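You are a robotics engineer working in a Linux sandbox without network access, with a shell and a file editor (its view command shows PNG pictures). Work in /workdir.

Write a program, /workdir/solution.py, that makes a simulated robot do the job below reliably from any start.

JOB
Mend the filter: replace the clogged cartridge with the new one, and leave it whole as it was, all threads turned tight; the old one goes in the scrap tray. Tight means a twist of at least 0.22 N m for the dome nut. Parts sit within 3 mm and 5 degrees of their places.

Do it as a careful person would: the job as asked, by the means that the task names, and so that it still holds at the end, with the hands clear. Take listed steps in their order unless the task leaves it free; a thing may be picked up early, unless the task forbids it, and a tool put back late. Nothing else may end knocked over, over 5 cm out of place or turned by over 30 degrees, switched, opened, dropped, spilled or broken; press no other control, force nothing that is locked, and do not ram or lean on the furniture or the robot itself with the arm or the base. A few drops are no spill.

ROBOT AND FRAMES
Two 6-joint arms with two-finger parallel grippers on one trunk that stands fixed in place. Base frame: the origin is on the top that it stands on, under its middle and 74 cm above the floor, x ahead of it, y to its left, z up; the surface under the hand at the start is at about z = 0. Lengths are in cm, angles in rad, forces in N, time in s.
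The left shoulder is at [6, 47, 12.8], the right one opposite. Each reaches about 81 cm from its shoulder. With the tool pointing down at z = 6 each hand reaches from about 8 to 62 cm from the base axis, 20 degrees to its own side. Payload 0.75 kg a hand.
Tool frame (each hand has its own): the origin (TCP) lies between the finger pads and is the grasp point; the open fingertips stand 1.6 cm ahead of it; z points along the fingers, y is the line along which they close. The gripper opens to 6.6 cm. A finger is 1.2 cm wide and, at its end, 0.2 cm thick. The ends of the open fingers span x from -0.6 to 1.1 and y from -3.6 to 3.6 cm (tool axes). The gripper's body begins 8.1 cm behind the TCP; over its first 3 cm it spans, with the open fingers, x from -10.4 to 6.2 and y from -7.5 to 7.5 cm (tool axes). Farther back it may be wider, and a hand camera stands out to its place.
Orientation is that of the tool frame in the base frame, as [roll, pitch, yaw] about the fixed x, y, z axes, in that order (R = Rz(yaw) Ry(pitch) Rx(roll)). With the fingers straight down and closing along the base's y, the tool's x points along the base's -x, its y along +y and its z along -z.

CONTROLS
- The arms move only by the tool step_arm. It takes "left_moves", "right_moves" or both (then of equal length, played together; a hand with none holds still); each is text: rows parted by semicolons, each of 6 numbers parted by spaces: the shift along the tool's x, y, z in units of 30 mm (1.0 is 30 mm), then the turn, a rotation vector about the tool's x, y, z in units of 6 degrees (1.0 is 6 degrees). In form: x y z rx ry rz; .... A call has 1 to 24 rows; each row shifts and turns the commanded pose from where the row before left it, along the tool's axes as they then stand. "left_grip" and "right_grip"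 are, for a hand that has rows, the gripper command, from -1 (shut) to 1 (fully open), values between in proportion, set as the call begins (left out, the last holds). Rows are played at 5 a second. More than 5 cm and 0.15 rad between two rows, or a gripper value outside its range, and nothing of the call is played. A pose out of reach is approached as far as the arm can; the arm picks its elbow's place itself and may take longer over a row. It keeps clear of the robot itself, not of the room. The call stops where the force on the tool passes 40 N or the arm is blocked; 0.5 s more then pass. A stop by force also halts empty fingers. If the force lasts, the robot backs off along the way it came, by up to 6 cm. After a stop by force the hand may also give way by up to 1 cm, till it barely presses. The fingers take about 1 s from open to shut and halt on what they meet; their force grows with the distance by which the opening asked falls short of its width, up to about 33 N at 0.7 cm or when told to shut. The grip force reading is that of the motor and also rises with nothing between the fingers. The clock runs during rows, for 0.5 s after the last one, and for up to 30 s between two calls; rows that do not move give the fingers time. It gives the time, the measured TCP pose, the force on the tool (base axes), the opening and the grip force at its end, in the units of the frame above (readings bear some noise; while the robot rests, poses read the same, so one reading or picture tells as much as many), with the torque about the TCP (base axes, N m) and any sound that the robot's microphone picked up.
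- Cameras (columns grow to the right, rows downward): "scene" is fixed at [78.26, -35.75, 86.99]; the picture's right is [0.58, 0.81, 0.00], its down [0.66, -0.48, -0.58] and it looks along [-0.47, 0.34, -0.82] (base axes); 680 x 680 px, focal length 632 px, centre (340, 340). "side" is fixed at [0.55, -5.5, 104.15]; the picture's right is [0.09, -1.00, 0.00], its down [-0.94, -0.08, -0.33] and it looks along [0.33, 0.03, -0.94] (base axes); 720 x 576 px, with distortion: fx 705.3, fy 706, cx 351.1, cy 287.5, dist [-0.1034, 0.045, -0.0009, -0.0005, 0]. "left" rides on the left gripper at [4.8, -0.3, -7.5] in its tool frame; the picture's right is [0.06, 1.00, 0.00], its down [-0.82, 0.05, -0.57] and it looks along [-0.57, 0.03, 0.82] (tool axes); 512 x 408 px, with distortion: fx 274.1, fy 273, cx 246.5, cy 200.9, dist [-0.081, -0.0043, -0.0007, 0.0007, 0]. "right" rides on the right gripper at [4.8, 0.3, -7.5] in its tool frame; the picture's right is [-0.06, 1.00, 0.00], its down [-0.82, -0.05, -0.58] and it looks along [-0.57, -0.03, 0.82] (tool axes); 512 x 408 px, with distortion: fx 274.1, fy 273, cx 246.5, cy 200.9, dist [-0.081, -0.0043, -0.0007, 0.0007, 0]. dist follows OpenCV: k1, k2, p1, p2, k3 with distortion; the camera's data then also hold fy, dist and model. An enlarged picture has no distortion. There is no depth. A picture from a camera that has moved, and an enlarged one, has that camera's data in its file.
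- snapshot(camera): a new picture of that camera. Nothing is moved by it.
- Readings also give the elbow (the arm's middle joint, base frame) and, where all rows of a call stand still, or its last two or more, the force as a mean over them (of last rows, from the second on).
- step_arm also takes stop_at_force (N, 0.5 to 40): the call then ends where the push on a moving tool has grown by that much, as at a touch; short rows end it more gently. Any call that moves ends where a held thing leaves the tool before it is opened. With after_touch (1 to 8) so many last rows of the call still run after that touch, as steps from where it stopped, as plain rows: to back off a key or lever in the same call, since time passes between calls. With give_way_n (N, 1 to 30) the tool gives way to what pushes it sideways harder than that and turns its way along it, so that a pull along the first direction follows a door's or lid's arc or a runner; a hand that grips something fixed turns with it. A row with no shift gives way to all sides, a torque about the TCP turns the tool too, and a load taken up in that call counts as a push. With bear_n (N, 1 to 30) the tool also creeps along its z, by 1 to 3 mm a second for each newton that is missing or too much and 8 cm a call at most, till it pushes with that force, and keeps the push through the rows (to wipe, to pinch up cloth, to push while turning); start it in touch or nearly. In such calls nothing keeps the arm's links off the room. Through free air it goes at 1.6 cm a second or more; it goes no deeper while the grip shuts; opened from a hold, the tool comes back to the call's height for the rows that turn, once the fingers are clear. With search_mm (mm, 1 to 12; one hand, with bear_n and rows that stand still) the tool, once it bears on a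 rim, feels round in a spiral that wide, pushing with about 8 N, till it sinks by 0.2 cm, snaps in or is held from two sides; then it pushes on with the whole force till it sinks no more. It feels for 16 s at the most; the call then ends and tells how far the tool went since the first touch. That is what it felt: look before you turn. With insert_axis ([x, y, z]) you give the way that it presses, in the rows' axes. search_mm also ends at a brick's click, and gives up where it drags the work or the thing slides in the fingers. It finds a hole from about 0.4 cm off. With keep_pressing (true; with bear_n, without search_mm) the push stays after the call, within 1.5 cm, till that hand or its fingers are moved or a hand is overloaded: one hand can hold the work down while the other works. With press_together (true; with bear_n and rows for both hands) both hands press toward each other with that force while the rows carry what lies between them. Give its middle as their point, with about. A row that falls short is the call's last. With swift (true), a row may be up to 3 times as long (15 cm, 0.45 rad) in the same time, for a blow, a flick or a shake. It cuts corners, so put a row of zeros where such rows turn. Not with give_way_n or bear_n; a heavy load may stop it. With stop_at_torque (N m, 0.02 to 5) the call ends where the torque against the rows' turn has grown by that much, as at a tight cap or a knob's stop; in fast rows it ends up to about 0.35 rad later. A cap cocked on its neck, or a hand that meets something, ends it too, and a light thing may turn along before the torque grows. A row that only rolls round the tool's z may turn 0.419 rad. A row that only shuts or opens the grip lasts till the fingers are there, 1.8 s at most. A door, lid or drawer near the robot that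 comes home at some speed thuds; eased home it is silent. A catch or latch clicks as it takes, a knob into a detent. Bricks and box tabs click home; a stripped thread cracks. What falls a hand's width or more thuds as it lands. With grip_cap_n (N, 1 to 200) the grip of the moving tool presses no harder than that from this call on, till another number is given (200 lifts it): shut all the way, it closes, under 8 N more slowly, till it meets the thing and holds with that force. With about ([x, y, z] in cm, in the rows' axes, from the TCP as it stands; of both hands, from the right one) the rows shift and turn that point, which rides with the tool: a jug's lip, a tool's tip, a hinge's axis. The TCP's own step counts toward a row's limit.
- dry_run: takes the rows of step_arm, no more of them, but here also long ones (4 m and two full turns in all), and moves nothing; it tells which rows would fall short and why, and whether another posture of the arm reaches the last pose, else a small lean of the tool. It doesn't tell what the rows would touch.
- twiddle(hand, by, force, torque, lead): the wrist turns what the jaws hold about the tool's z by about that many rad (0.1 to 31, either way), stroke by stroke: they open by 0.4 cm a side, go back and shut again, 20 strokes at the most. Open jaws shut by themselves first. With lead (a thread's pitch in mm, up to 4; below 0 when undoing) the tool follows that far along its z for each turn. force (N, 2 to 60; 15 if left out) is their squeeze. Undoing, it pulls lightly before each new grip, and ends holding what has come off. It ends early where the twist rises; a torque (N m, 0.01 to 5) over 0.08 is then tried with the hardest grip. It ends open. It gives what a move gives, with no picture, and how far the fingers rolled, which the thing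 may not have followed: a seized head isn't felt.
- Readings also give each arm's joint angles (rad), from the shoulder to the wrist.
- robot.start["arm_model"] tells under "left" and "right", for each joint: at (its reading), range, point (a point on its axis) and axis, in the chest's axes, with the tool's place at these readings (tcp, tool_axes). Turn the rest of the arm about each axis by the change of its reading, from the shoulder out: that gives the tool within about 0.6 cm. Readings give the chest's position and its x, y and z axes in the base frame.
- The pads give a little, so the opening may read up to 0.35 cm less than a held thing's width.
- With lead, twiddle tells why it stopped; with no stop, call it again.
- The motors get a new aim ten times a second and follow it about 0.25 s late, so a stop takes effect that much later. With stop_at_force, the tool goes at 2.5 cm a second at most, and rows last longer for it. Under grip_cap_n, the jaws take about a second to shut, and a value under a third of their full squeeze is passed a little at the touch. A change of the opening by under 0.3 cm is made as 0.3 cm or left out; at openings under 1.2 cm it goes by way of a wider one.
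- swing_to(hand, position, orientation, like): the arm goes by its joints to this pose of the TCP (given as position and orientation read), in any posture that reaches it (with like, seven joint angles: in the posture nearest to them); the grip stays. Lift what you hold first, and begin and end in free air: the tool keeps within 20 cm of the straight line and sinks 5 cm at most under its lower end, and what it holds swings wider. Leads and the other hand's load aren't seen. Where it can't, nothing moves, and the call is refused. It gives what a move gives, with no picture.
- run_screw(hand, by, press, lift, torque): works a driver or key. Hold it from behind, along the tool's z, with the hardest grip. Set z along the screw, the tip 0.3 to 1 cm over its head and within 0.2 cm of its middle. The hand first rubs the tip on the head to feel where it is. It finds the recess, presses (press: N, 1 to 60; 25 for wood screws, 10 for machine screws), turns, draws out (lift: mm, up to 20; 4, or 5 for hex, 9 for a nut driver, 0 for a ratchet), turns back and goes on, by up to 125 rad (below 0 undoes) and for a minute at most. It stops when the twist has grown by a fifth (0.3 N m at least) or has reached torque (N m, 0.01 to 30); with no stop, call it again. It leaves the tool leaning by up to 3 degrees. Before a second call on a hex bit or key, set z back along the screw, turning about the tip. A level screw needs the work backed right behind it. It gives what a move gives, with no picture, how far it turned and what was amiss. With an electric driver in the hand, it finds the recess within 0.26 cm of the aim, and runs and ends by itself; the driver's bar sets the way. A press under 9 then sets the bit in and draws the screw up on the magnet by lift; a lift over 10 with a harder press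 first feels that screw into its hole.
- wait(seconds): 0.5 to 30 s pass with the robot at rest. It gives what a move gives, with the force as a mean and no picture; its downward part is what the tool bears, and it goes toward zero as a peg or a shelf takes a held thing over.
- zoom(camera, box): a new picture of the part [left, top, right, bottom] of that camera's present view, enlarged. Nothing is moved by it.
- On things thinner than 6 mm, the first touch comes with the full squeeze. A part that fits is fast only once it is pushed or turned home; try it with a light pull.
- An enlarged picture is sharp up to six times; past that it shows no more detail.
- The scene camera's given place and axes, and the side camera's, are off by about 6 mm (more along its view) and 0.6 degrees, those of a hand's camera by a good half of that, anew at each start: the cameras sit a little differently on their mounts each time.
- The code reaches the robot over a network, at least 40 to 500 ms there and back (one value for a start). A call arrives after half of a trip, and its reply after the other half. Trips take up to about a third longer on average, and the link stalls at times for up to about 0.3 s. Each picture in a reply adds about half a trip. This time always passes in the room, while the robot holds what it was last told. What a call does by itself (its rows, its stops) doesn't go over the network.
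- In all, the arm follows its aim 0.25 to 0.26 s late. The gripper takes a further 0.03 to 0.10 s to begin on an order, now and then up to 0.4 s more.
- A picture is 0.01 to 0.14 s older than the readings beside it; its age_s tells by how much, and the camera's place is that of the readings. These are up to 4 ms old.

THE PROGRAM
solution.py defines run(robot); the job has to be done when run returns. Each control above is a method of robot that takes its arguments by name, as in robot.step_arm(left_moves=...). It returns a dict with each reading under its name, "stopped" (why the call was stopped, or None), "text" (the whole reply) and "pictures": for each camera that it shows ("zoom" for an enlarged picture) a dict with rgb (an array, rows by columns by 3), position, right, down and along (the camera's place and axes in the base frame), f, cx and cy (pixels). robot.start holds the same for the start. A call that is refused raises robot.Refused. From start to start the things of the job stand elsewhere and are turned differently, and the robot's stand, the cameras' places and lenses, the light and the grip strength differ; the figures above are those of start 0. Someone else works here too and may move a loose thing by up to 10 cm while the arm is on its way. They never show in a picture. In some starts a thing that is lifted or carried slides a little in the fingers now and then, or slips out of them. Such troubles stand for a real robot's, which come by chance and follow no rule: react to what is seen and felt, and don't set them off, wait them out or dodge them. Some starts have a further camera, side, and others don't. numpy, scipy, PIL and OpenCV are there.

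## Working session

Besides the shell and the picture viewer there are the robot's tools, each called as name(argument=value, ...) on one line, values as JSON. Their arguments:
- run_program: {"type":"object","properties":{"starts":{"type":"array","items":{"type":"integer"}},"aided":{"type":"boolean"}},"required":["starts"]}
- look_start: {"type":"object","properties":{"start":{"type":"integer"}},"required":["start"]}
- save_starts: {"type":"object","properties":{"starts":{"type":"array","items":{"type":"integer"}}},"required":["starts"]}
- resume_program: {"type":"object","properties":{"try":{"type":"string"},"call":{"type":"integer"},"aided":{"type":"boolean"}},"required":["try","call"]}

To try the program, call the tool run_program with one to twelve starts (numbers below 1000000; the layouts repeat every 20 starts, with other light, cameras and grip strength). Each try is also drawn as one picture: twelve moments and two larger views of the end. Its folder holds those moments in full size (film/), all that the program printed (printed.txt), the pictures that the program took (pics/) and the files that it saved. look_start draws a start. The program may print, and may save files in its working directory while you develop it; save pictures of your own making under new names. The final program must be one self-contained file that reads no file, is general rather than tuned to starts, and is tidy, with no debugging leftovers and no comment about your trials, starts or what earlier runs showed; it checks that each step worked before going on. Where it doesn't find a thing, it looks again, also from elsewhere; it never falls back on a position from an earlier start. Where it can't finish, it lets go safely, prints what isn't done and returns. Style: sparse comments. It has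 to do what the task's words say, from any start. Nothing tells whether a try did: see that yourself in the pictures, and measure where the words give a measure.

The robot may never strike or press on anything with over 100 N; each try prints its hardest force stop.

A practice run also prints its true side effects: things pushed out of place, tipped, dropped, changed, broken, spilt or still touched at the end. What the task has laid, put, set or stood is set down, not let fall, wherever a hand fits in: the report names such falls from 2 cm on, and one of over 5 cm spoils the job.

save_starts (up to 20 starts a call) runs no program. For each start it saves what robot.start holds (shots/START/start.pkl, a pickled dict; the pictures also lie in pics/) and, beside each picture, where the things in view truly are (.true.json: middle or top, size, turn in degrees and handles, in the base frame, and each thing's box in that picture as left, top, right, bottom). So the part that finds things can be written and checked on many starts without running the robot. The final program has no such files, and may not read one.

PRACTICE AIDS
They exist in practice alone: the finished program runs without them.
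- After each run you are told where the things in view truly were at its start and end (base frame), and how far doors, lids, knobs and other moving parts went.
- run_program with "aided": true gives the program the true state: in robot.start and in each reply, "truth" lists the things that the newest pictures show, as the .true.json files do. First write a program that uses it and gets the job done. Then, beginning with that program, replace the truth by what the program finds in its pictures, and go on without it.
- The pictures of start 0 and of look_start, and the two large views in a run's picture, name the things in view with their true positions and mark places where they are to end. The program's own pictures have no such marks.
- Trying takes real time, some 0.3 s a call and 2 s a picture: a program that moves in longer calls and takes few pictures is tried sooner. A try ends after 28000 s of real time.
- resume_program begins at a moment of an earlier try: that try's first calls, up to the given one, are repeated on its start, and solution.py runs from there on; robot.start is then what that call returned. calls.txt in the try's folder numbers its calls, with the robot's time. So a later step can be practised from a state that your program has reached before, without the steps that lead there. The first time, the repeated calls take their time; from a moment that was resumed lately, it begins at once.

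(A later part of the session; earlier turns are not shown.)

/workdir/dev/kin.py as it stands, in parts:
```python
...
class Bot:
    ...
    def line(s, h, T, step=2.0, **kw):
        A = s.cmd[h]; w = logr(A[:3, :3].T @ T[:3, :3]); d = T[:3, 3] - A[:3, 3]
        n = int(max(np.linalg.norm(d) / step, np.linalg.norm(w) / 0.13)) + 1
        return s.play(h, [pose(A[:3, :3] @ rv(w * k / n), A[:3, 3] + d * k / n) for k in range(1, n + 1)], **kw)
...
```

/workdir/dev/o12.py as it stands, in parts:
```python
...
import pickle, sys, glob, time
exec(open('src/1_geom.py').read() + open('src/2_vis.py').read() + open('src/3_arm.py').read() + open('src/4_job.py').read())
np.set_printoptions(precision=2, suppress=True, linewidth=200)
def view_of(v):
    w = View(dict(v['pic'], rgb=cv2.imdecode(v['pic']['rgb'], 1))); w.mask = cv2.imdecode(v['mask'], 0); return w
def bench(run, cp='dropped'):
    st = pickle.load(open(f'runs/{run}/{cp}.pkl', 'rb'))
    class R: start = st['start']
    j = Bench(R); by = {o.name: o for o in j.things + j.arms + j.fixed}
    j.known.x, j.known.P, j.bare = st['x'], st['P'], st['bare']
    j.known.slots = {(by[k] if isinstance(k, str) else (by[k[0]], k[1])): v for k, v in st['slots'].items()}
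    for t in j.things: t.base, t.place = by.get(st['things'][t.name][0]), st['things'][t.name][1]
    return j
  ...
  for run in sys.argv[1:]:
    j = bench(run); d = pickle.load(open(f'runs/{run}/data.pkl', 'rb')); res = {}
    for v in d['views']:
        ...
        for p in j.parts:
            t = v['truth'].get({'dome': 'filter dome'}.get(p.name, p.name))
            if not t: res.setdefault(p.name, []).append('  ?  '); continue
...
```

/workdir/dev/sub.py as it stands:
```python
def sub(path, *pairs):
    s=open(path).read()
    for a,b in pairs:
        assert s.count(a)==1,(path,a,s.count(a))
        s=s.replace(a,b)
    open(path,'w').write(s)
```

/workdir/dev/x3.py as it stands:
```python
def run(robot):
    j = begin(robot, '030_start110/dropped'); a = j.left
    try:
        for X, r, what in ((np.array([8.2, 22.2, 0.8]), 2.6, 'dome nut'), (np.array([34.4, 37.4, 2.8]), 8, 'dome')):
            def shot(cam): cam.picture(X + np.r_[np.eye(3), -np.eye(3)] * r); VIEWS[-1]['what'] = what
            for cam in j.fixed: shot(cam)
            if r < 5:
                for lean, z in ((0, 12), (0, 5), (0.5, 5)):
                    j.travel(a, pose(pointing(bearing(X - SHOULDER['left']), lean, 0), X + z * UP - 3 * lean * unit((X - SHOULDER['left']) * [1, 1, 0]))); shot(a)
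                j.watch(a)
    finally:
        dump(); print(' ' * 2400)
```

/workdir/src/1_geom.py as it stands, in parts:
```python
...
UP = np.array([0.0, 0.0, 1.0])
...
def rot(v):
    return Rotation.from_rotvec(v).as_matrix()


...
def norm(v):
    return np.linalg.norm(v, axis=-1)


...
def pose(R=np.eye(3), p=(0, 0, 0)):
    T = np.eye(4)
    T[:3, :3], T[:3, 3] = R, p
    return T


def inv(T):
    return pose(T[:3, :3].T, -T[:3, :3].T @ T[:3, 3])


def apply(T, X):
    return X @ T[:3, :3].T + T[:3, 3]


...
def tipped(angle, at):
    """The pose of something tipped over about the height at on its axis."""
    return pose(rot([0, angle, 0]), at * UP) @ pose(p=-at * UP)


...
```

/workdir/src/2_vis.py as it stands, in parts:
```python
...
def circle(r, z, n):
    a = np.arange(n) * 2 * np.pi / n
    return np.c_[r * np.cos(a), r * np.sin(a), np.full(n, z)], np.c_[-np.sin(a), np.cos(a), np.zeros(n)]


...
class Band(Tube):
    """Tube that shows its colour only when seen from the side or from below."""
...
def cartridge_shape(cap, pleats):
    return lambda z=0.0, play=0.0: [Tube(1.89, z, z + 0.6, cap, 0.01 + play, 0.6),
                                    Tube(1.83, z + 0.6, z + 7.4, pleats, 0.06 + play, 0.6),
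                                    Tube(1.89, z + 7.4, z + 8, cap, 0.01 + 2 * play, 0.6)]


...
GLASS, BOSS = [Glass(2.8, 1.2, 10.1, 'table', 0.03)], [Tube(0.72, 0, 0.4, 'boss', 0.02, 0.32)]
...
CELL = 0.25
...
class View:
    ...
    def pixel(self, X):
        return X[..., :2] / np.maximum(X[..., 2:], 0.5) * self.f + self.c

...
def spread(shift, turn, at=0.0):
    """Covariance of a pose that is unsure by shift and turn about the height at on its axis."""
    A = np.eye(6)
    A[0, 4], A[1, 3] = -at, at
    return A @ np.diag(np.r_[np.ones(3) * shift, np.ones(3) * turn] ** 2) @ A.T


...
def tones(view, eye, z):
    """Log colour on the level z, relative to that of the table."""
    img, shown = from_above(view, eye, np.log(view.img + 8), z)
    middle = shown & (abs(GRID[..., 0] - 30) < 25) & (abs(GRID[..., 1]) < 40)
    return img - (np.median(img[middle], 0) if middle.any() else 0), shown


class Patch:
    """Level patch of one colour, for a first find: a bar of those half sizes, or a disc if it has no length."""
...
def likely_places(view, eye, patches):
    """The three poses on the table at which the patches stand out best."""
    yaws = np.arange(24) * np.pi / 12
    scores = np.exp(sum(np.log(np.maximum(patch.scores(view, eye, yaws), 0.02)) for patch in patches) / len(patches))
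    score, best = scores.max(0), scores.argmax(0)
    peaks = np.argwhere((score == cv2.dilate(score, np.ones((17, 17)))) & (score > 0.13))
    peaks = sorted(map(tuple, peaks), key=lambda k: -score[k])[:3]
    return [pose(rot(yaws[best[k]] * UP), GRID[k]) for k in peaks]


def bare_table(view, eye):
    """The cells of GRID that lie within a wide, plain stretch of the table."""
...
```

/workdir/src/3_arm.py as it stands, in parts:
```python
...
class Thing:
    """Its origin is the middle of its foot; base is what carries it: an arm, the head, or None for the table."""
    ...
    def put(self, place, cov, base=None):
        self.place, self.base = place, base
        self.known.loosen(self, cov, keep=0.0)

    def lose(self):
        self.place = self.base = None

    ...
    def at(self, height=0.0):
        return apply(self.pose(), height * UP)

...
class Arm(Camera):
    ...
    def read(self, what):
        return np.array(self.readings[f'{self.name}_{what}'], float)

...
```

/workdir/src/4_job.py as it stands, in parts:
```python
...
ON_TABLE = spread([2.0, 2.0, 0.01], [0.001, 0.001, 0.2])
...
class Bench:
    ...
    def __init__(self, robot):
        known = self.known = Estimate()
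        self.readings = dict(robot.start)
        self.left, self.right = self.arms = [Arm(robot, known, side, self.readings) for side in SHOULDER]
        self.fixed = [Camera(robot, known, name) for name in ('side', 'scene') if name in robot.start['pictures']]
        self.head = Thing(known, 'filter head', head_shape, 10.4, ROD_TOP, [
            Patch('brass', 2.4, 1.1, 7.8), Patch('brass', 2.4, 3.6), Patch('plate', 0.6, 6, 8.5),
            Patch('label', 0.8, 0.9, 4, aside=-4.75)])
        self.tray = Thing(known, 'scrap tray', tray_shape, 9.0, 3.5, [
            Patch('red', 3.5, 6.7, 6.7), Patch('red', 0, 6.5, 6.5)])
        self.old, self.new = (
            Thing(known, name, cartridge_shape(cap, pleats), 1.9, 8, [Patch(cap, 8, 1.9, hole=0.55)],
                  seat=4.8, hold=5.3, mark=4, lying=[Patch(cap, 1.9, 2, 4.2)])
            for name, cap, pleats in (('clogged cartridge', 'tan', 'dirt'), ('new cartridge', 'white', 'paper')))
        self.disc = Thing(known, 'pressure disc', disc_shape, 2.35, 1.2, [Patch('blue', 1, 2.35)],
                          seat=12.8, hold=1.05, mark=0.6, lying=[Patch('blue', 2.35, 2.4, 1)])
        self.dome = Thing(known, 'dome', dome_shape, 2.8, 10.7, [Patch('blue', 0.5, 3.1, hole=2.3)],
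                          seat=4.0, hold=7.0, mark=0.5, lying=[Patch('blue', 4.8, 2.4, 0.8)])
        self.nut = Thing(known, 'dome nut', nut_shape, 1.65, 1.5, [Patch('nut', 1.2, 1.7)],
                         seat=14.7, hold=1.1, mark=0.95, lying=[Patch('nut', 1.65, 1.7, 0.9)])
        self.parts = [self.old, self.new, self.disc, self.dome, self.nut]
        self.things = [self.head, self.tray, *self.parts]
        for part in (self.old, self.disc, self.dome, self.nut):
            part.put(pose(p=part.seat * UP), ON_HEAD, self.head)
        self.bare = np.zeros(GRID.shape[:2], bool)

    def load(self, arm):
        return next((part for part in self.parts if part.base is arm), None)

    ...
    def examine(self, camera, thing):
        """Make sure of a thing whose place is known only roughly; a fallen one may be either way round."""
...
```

View /workdir/my/a32.png

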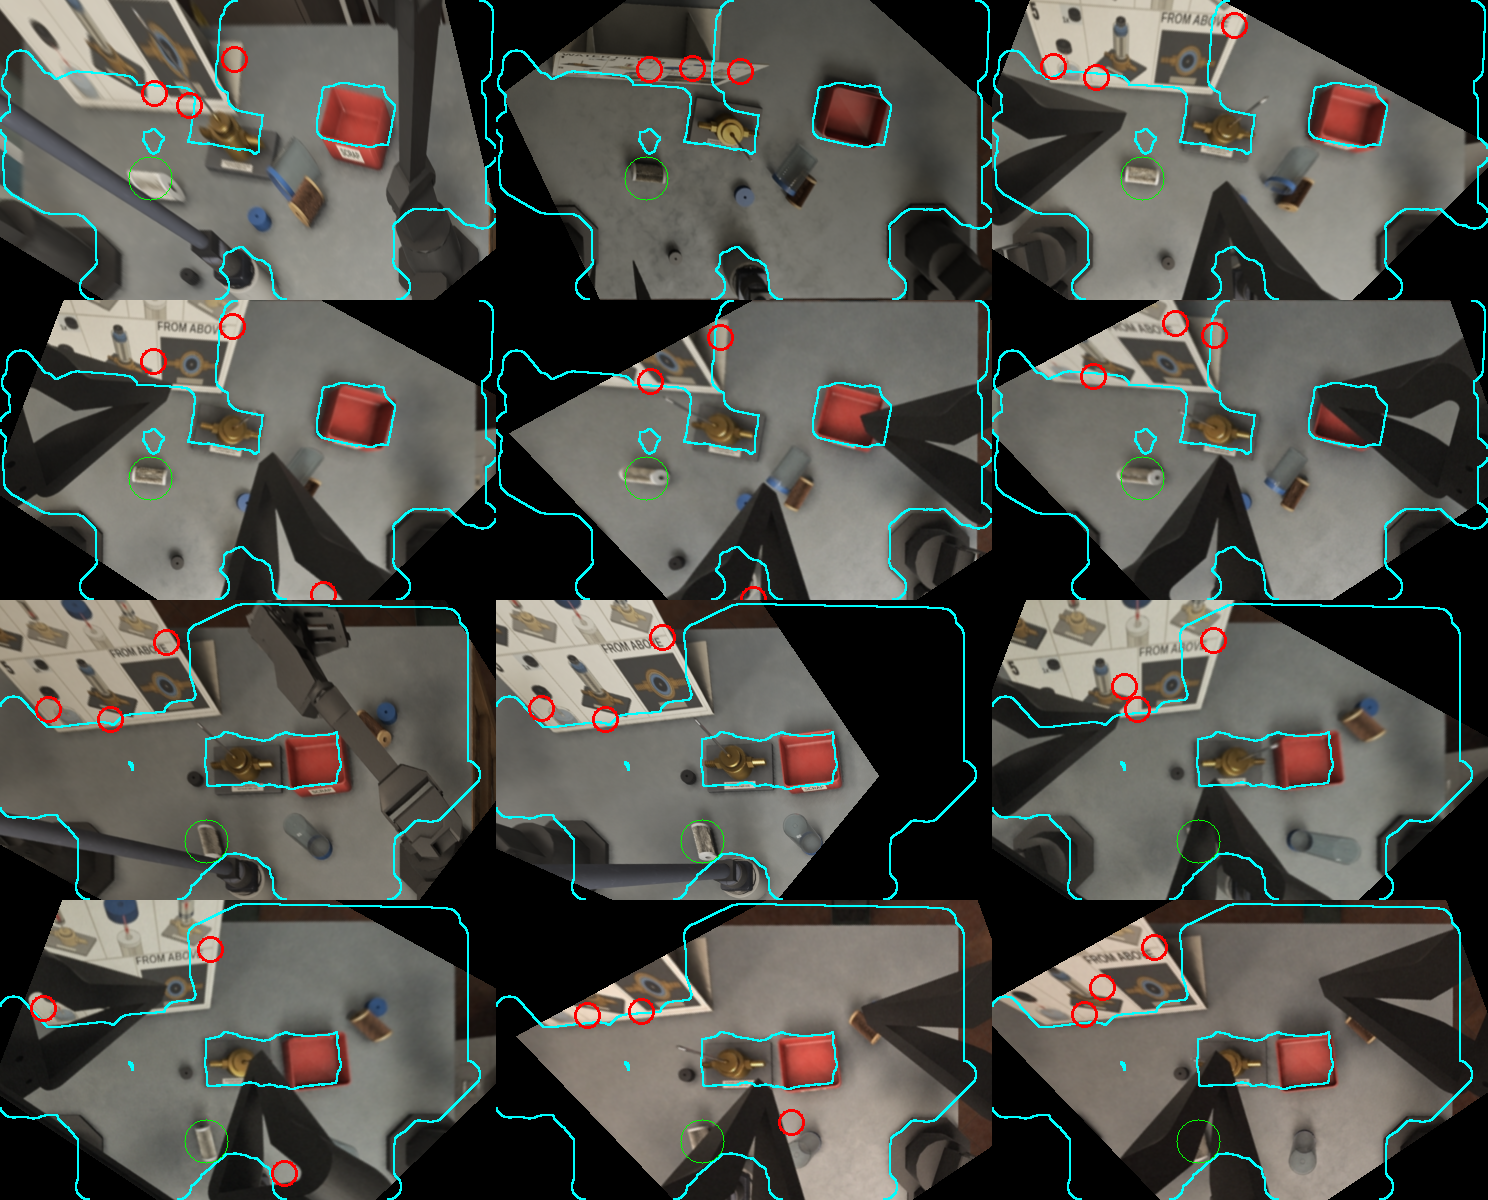

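```bash
cd /workdir && python3 - <<'E'
import sys; sys.path.insert(0,'dev')
from sub import sub
sub('src/2_vis.py',
('''"""The three poses on the table at which the patches stand out best."""''', '''"""The four poses at which the patches stand out best from the bare table."""'''),
("""    peaks = sorted(map(tuple, peaks), key=lambda k: -score[k])[:3]
""", """    score *= 0.02 + cv2.GaussianBlur(bare_table(view, eye) * 1.0, (0, 0), 7 / CELL) ** 3
    peaks = sorted(map(tuple, peaks), key=lambda k: -score[k])[:4]
"""))
E
python3 dev/o12.py 030_start102 030_start104 030_start107 030_start113 030_start115; head -20 dev/o3.py
```

```text
102 clogged cartridge   90 2:2.5/45    hid       0:0.2/29   0:0.2/45   0:0.7/45     -       
102 new cartridge       90   -          -          -        3:1.0/15     -          -       
102 pressure disc        0 0:1.6       hid       0:0.7      0:0.4        -          -       
102 dome                 0 0:1.3      0:0.2      1:0.1        -          -          -       
102 dome nut             0 0:1.4      0:0.9      0:0.4      0:0.2      0:0.7        -       
104 clogged cartridge   90 0:0.5/75   2:1.5/75    hid       1:1.8/75     -        3:0.4/89  
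104 new cartridge       90 0:0.2/165    -          -          -          -          -       
104 pressure disc      180 0:0.5      0:0.7      0:0.7      0:0.8      0:0.4      0:0.3     
104 dome                 0   -        0:0.8      1:0.6        -          -          -       
104 dome nut            19   -          -          -          -          -          -       
107 clogged cartridge   90   -        1:2.9/15     -          -          -        0:0.6/149 
107 new cartridge       90 1:1.8/135    -        0:0.3/135  0:0.5/135  0:0.6/75     -       
107 pressure disc        0 0:0.7      0:1.6      0:0.2      0:0.2      0:0.8      1:1.2     
107 dome                 0 1:0.9      0:1.4        -          -          -          -       
107 dome nut            19   -          -          -          -          -          -       
113 clogged cartridge   90 0:2.9/15    hid       0:0.9/59   0:1.3/15     -          -       
113 new cartridge       90 2:3.6/105    -        0:0.6/29     -          -          -       
113 pressure disc        0 0:3.6       hid         -        1:0.4      1:0.4        -       
113 dome                 0   -        0:1.4      0:0.3      0:0.1      0:0.4      0:0.1     
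113 dome nut             0   -          -        1:0.2      0:0.3        -          -       
115 clogged cartridge   90 0:3.8/45   2:1.2/135  1:0.8/135    -        0:0.5/149  0:0.4/149 
115 new cartridge       90   -          -        0:0.4/89   0:0.4/89   0:1.1/89   0:0.8/89  
115 pressure disc        0 0:1.9      0:1.7        -        0:1.0      0:1.2      2:1.0     
115 dome                90 1:2.9/135  1:1.4/135  0:1.1/150    -        1:0.4/150  3:0.6/150 
115 dome nut             0   -          -        0:2.3      0:2.4        -          -       
import sys,glob,pickle,time
exec(open('/workdir/src/1_geom.py').read()); exec(open('/workdir/src/2_vis.py').read())
np.set_printoptions(precision=2,suppress=True,linewidth=200)
for r in ('013_start3','013_start17'):
    d=pickle.load(open(f'/workdir/runs/{r}/data.pkl','rb')); f=d['fits'][19]; v=d['views'][f['view']]; view=View(v['pic']); view.mask=v['mask']
    print(inv(f['T'])[:3,3], inv(f['guess'])[:3,3])
    for z,rs in ((10.7,np.arange(0.3,0.6,0.01)),(10.7,np.arange(2.1,2.9,0.02)),(0,np.arange(2.3,3.1,0.025))):
        U=np.array([view.pixel(apply(f['T'],circle(r,z,180)[0])) for r in rs]); ok=view.shows(U).all(0)
        g=np.diff(sample(view.img,U).mean(2)[:,ok],axis=0)
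        print(z,' '.join('%.2f:%.1f/%.1f'%(a,b,c) for a,b,c in zip((rs[1:]+rs[:-1])/2,np.median(g,1),np.median(abs(g),1)) if c>0.7))
```

```bash
cd /workdir && python3 - <<'E'
import sys; sys.path.insert(0,'dev')
from sub import sub
sub('src/1_geom.py', ("pose(rot([0, angle, 0]), at * UP)", "pose(rot([angle, 0, 0]), at * UP)"))
sub('src/2_vis.py',
("""    score *= 0.02 + cv2.GaussianBlur(bare_table(view, eye) * 1.0, (0, 0), 7 / CELL) ** 3
""", """    img, shown = tones(view, eye, patches[0].z)
    table, seen = (cv2.GaussianBlur(cells * 1.0, (0, 0), 7 / CELL) for cells in (shown & (norm(img) < 0.45), shown))
    score *= shown * (table / (seen + 0.01)) ** 3
"""), ("stand out best from the bare table", "stand out best from the table around them"))
sub('src/4_job.py', ("lying=[Patch(cap, 1.9, 2, 4.2)]", "lying=[Patch(cap, 2.9, 0.5, 1.6, aside=end) for end in (-3.7, 3.7)]"),
("Patch('blue', 2.35, 2.4, 1)", "Patch('blue', 2.35, 1, 2.4)"), ("Patch('blue', 4.8, 2.4, 0.8)", "Patch('blue', 4.8, 0.8, 2.4)"), ("Patch('nut', 1.65, 1.7, 0.9)", "Patch('nut', 1.65, 0.9, 1.7)"))
E
python3 dev/o12.py 030_start102 030_start104 030_start107 030_start113 030_start115 | grep -v disc
```

```text
102 clogged cartridge   90 0:3.1/135   hid       0:1.5/119  0:1.4/150  0:1.3/135    -       
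102 new cartridge       90 0:1.6/105  0:0.7/105    -        0:0.7/105    -          -       
102 dome                 0 0:1.3      0:0.2      0:0.1        -          -          -       
102 dome nut             0 0:1.4      0:0.9      0:0.4      0:0.2      0:0.7      2:0.4     
104 clogged cartridge   90 0:1.5/0    0:2.5/165   hid       0:2.9/165    -          -       
104 new cartridge       90 0:0.1/75     -          -        0:0.4/75   1:1.4/59     -       
104 dome                 0   -        0:0.8      1:0.6        -          -          -       
104 dome nut            19   -          -          -          -        2:0.5        -       
107 clogged cartridge   90 1:0.8/59     -          -          -          -          -       
107 new cartridge       90 0:0.4/59   0:1.2/45   0:0.3/45   0:0.2/45   0:1.0/59   0:1.1/45  
107 dome                 0 1:0.9      0:1.4        -          -          -          -       
107 dome nut            19   -        3:1.1      2:0.9      2:0.2      2:0.4      1:0.2     
113 clogged cartridge   90   -         hid         -        3:1.1/89     -          -       
113 new cartridge       90   -        0:1.1/119  0:0.6/119  0:0.6/119  0:0.6/119    -       
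113 dome                 0   -        0:1.4      0:0.3      0:0.1      0:0.4      0:0.1     
113 dome nut             0   -          -        1:0.2      0:0.3      1:2.0        -       
115 clogged cartridge   90 0:3.5/29   0:1.8/45   0:0.4/59     -          -        0:0.5/59  
115 new cartridge       90 0:3.7/150  0:0.7/165  0:0.2/0    0:0.2/0    0:1.2/165  0:1.1/165 
115 dome                90 1:2.9/45   0:1.4/45   0:1.1/59     -        0:0.4/59   0:0.6/59  
115 dome nut             0 0:1.7        -        1:2.3      0:2.4      1:0.7        -       
```

```bash
cd /workdir && python3 - <<'E'
import sys,re; sys.path.insert(0,'dev')
from sub import sub
s=open('src/4_job.py').read()
a=s.index("        self.old, self.new = (\n"); b=s.index("        self.disc = Thing")
s=s[:a]+"""        self.old = Thing(known, 'clogged cartridge', cartridge_shape('tan', 'dirt'), 1.9, 8,
                         [Patch('tan', 8, 1.9, hole=0.55)], seat=4.8, hold=5.3, mark=4,
                         lying=[Patch('tan', 1.9, 4.2, 2)])
        self.new = Thing(known, 'new cartridge', cartridge_shape('white', 'paper'), 1.9, 8,
                         [Patch('white', 8, 1.9, hole=0.55)], seat=4.8, hold=5.3, mark=4,
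                         lying=[Patch('white', 2.9, 0.5, 1.6, aside=end) for end in (-3.7, 3.7)])
"""+s[b:]
open('src/4_job.py','w').write(s)
E
cat > dev/o14.py <<'E'
import sys; A = sys.argv[1:]; sys.argv = sys.argv[:1]; exec(open('dev/o12.py').read())
LOG = []; _bf = best_fit
def best_fit(*a): f = _bf(*a); LOG.append(f); return f
class Cam:
    def __init__(s, v): s.v, s.w = v, view_of(v)
    def eye(s): return s.v['eye']
    def picture(s, pts): return s.w
for run in A:
    j = bench(run); d = pickle.load(open(f'runs/{run}/data.pkl', 'rb')); res = {}
    for v in d['views']:
        if v['what'] == 'all': w, eye = view_of(v), v['eye']; continue
        p = next(p for p in j.parts if p.name == v['what']); t = v['truth'].get({'dome': 'filter dome'}.get(p.name, p.name)); p.fallen = True
        if not t or p is j.disc: continue
        for r, (rest, patches) in enumerate(p.rests):
            out = '-'
            for T in likely_places(w, eye, patches):
                if norm(T[:2, 3] - t['centre'][:2]) < 7:
                    p.put(T @ rest, ON_TABLE); del LOG[:]; ok = j.examine(Cam(v), p)
                    out = '%s e%.1f t%d %.2f|%.2f' % ('Y' if ok else 'n', norm(p.at(p.height / 2) - t['centre']), np.degrees(np.arccos(p.pose()[2, 2])), LOG[0].score, LOG[1].score); p.lose(); break
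            res.setdefault((p.name[-7:], t['tilt'], r), []).append(out)
    for k, r in res.items(): print(run[-3:], '%-7s %3d r%d' % k, ' '.join('%-22s' % x for x in r if x != '-'))
E
python3 dev/o14.py 030_start102 030_start104 030_start107 030_start113 030_start115
```

```text
102 rtridge  90 r0 n e2.3 t34 0.41|0.38   n e1.5 t32 0.44|0.40   n e7.9 t170 0.34|0.35  n e6.6 t174 0.25|0.25  n e1.6 t170 0.29|0.37  n e0.8 t45 0.28|0.19  
102 rtridge  90 r1 n e1.3 t89 0.56|0.56   n e1.7 t90 0.58|0.58   Y e0.7 t89 0.90|0.90   Y e0.3 t90 0.84|0.84   Y e0.3 t90 0.84|0.84   Y e0.2 t90 0.84|0.84   Y e0.8 t89 0.72|0.72  
102 dome      0 r0 Y e0.8 t6 0.73|0.41    Y e0.6 t4 0.82|0.53    Y e0.5 t3 0.62|0.43   
102 dome      0 r1 n e4.5 t100 0.57|0.41  Y e0.6 t6 0.36|0.09    n e0.4 t85 0.39|0.15  
102 ome nut   0 r0 Y e1.6 t1 0.76|0.71    Y e0.9 t1 0.74|0.67    Y e0.5 t0 0.75|0.67    Y e0.9 t13 0.68|0.61   Y e0.8 t0 0.76|0.65    Y e0.5 t0 0.76|0.69   
102 ome nut   0 r1 Y e2.1 t87 0.57|0.59   n e1.4 t87 0.54|0.58   n e0.8 t89 0.42|0.29   n e1.1 t98 0.37|0.34   n e0.9 t74 0.44|0.41  
104 rtridge  90 r0 n e2.5 t145 0.39|0.40  n e2.4 t3 0.41|0.37    n e4.0 t164 0.28|0.32  n e5.9 t178 0.25|0.25  n e4.6 t172 0.26|0.27 
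104 rtridge  90 r1 Y e0.5 t89 0.89|0.89   Y e0.3 t90 0.89|0.89   Y e0.9 t89 0.87|0.87   Y e1.4 t92 0.56|0.57   Y e0.5 t89 0.86|0.86   Y e0.4 t89 0.81|0.82   Y e0.6 t90 0.83|0.83  
104 dome      0 r0 Y e0.8 t4 0.62|0.43    Y e0.7 t5 0.72|0.43   
104 dome      0 r1 n e2.8 t79 0.22|0.11   n e0.8 t80 0.35|0.47   n e2.8 t92 0.28|0.11   n e2.4 t77 0.13|0.09  
104 ome nut  19 r0 Y e0.8 t19 0.79|0.54  
104 ome nut  19 r1 
107 rtridge  90 r0 n e4.8 t12 0.40|0.37   n e6.3 t18 0.24|0.22   n e4.6 t141 0.23|0.29  n e2.3 t172 0.32|0.35  n e2.7 t162 0.36|0.38  n e7.6 t37 0.37|0.34   n e3.4 t139 0.29|0.32 
107 rtridge  90 r1 Y e1.3 t90 0.79|0.79   Y e1.3 t90 0.88|0.88   n e4.1 t82 0.22|0.20   Y e1.5 t90 0.86|0.86   Y e0.0 t90 0.90|0.90   Y e0.1 t90 0.88|0.89   Y e0.5 t89 0.79|0.79   n e0.3 t89 0.58|0.58   Y e0.4 t89 0.81|0.32  
107 dome      0 r0 n e1.2 t0 0.56|0.42    Y e1.5 t5 0.62|0.48   
107 dome      0 r1 n e1.3 t69 0.12|0.18  
107 ome nut  19 r0 n e7.5 t21 0.28|0.23   Y e1.0 t11 0.58|0.53   Y e0.2 t9 0.67|0.61    Y e0.6 t18 0.79|0.61   Y e0.5 t19 0.81|0.55  
107 ome nut  19 r1 n e6.7 t53 0.32|0.39   Y e3.2 t22 0.34|0.36  
113 rtridge  90 r0 n e3.2 t20 0.47|0.46   n e2.8 t172 0.35|0.38  n e3.5 t160 0.33|0.36  n e2.6 t156 0.25|0.26  n e4.6 t17 0.29|0.27  
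113 rtridge  90 r1 Y e1.6 t90 0.89|0.89   Y e0.1 t89 0.82|0.82   Y e0.4 t90 0.81|0.81   Y e0.2 t90 0.84|0.83   n e0.4 t91 0.46|0.46   Y e0.7 t90 0.82|0.82  
113 dome      0 r0 n e4.7 t19 0.32|0.17   Y e0.8 t5 0.63|0.44    n e0.7 t5 0.55|0.38    Y e0.4 t4 0.65|0.41    Y e1.0 t6 0.78|0.44    Y e0.5 t3 0.81|0.44   
113 dome      0 r1 n e4.1 t96 0.54|0.48   n e3.6 t87 0.19|0.12   Y e2.1 t10 0.28|0.16   Y e0.6 t5 0.16|0.11   
113 ome nut   0 r0 Y e0.2 t0 0.77|0.68    Y e0.4 t1 0.77|0.68    Y e0.9 t2 0.68|0.57   
113 ome nut   0 r1 Y e4.9 t83 0.61|0.42   Y e5.7 t77 0.37|0.60   n e2.2 t87 0.53|0.33  
115 rtridge  90 r0 n e5.0 t161 0.20|0.20  n e1.8 t41 0.33|0.29   n e4.1 t5 0.23|0.23    n e2.3 t166 0.34|0.34  n e2.3 t176 0.31|0.34  n e2.4 t165 0.23|0.28  n e3.9 t158 0.39|0.40  n e2.6 t173 0.25|0.25  n e2.2 t9 0.41|0.41   
115 rtridge  90 r1 n e3.7 t55 0.20|0.25   Y e1.1 t89 0.75|0.75   Y e1.4 t90 0.69|0.69   Y e1.2 t90 0.83|0.83   Y e0.4 t89 0.75|0.75   Y e0.6 t89 0.91|0.91   Y e0.6 t90 0.91|0.91   Y e0.4 t90 0.86|0.86   Y e0.6 t90 0.88|0.88   Y e0.5 t92 0.81|0.81   Y e0.6 t90 0.87|0.87  
115 dome     90 r0 n e7.7 t151 0.35|0.35  n e2.6 t9 0.16|0.12    n e4.9 t25 0.32|0.30   n e3.1 t15 0.41|0.18   n e4.0 t19 0.33|0.19  
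115 dome     90 r1 n e2.7 t88 0.44|0.30   n e1.5 t89 0.53|0.40   n e0.6 t88 0.47|0.41   n e0.6 t90 0.52|0.44   n e0.5 t89 0.53|0.40  
115 ome nut   0 r0 Y e1.6 t0 0.76|0.58    n e3.7 t6 0.36|0.32    Y e1.0 t1 0.74|0.67    Y e1.2 t1 0.73|0.65    Y e0.6 t0 0.73|0.61   
115 ome nut   0 r1 Y e2.8 t120 0.59|0.61  n e4.7 t68 0.29|0.33   n e2.7 t83 0.38|0.33   n e2.3 t112 0.33|0.42  Y e1.5 t93 0.56|0.36  
```

```bash
cd /workdir && cat > dev/o15.py <<'E'
import sys; sys.argv = sys.argv[:1]; exec(open('dev/o14.py').read())
def draw(w, f, txt):
    im = w.img.astype(np.uint8)[..., ::-1].copy()
    if f.line:
        for u, g in zip(w.pixel(apply(f.T, f.line.X)), f.good): cv2.circle(im, tuple(u.round().astype(int).tolist()), 2, (0, 255, 0) if g else (0, 0, 255), -1)
    im = cv2.resize(im, (400, 330), interpolation=cv2.INTER_AREA); cv2.putText(im, '%s %.2f/%d %.2f' % (txt, f.share, f.count, f.score), (3, 18), 0, 0.6, (0, 255, 255), 2); return im
run = '030_start115'; j = bench(run); d = pickle.load(open(f'runs/{run}/data.pkl', 'rb')); p = j.dome; p.fallen = True; tiles = []
for v in d['views']:
    if v['what'] != 'dome': continue
    p.put(pose(rot(np.radians(57) * UP), [22.8, -9.5, 0]) @ p.rests[1][0], ON_TABLE); del LOG[:]; c = Cam(v); ok = j.examine(c, p)
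    tiles.append(draw(c.w, LOG[-1], '%.2f %.2f' % (LOG[0].score, LOG[1].score)))
j = bench('030_start110'); d = pickle.load(open(f'runs/031_start110/data.pkl', 'rb')); p = j.nut; p.fallen = True
for v in [d['views'][i] for i in (0, 2, 3, 4)]:
    p.put(pose(p=[8.2, 22.2, 0]), ON_TABLE); del LOG[:]; c = Cam(v); ok = j.examine(c, p); print(ok, p.at(0.75), p.pose()[:3, 2], LOG[0].score, LOG[1].score)
    tiles.append(draw(c.w, LOG[-1], '%.2f %.2f' % (LOG[0].score, LOG[1].score)))
cv2.imwrite('my/a33.png', np.vstack([np.hstack(tiles[:4]), np.hstack(tiles[4:8])]))
E
python3 dev/o15.py
```

```text
True [ 8.13 21.25  0.43] [ 0.01  0.   -1.  ] 0.7392440284665953 0.8062264420838821
True [ 9.33 22.18  0.86] [ 0.    0.03 -1.  ] 0.6348100131602189 0.7000964692588341
False [ 9.43 22.18  0.82] [ 0.01  0.03 -1.  ] 0.6258755260924206 0.6714780511501229
False [ 9.61 22.26  0.85] [ 0.01  0.01 -1.  ] 0.5039528288988586 0.7159266997111726
```

View /workdir/my/a33.png

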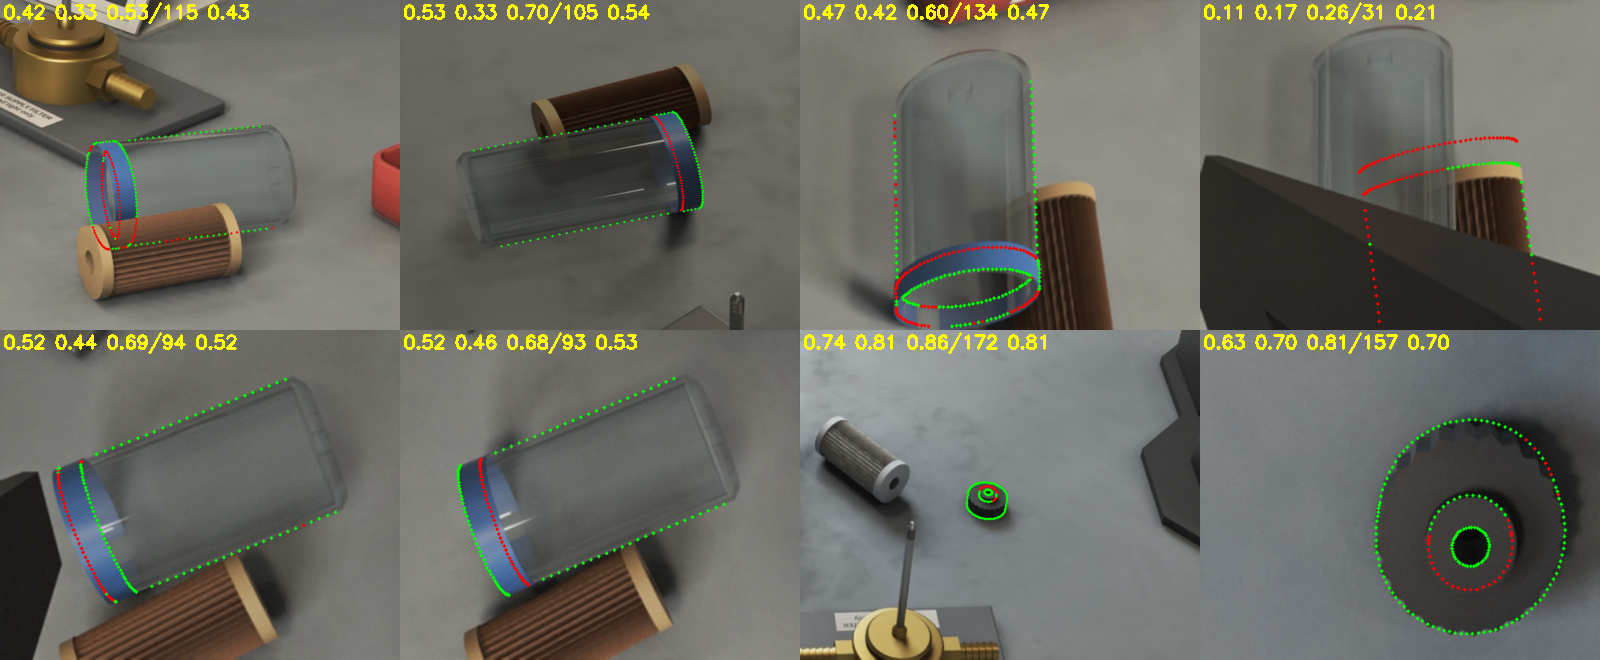

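```bash
cd /workdir && cat > dev/o16.py <<'E'
import sys; sys.argv = sys.argv[:1]; exec(open('dev/o14.py').read())
run = '030_start115'; j = bench(run); d = pickle.load(open(f'runs/{run}/data.pkl', 'rb')); p = j.dome; tiles = []
for i in (10, 28, 34):
    v = d['views'][i]; w = view_of(v); T = inv(v['eye']) @ pose(rot(np.radians(57) * UP), [22.8, -9.5, 0]) @ p.rests[1][0]; out = []
    for z1 in (1.05, 1.1, 1.15, 1.2, 1.25, 1.3):
        f = best_fit(w, [Band(2.85, 0, z1, 'blue', 0.01, 2.8, 'blue')] + GLASS, T, spread(1.0, [0.2, 0.2, 0.001], 0.5)); out.append(f.score)
        if z1 == 1.2: g = f
    print(np.array(out))
    im = cv2.resize(w.img.astype(np.uint8)[..., ::-1], None, fx=2, fy=2)
    for r, z in ((2.85, 0), (2.85, 1.2), (2.8, 10.3), (2.4, 10.7)):
        for u in w.pixel(apply(g.T, circle(r, z, 40)[0])): cv2.circle(im, tuple((2 * u + 0.5).round().astype(int).tolist()), 2, (0, 255, 0), -1)
    c = (2 * w.pixel(apply(g.T, 5.3 * UP))).astype(int); tiles.append(cv2.resize(cv2.getRectSubPix(im, (900, 700), tuple(map(float, c))), (520, 404), interpolation=cv2.INTER_AREA))
cv2.imwrite('my/a33.png', np.hstack(tiles))
E
python3 dev/o16.py
```

```text
[0.46 0.51 0.72 0.74 0.73 0.53]
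[0.51 0.57 0.79 0.8  0.8  0.55]
[0.47 0.56 0.75 0.67 0.69 0.69]
```

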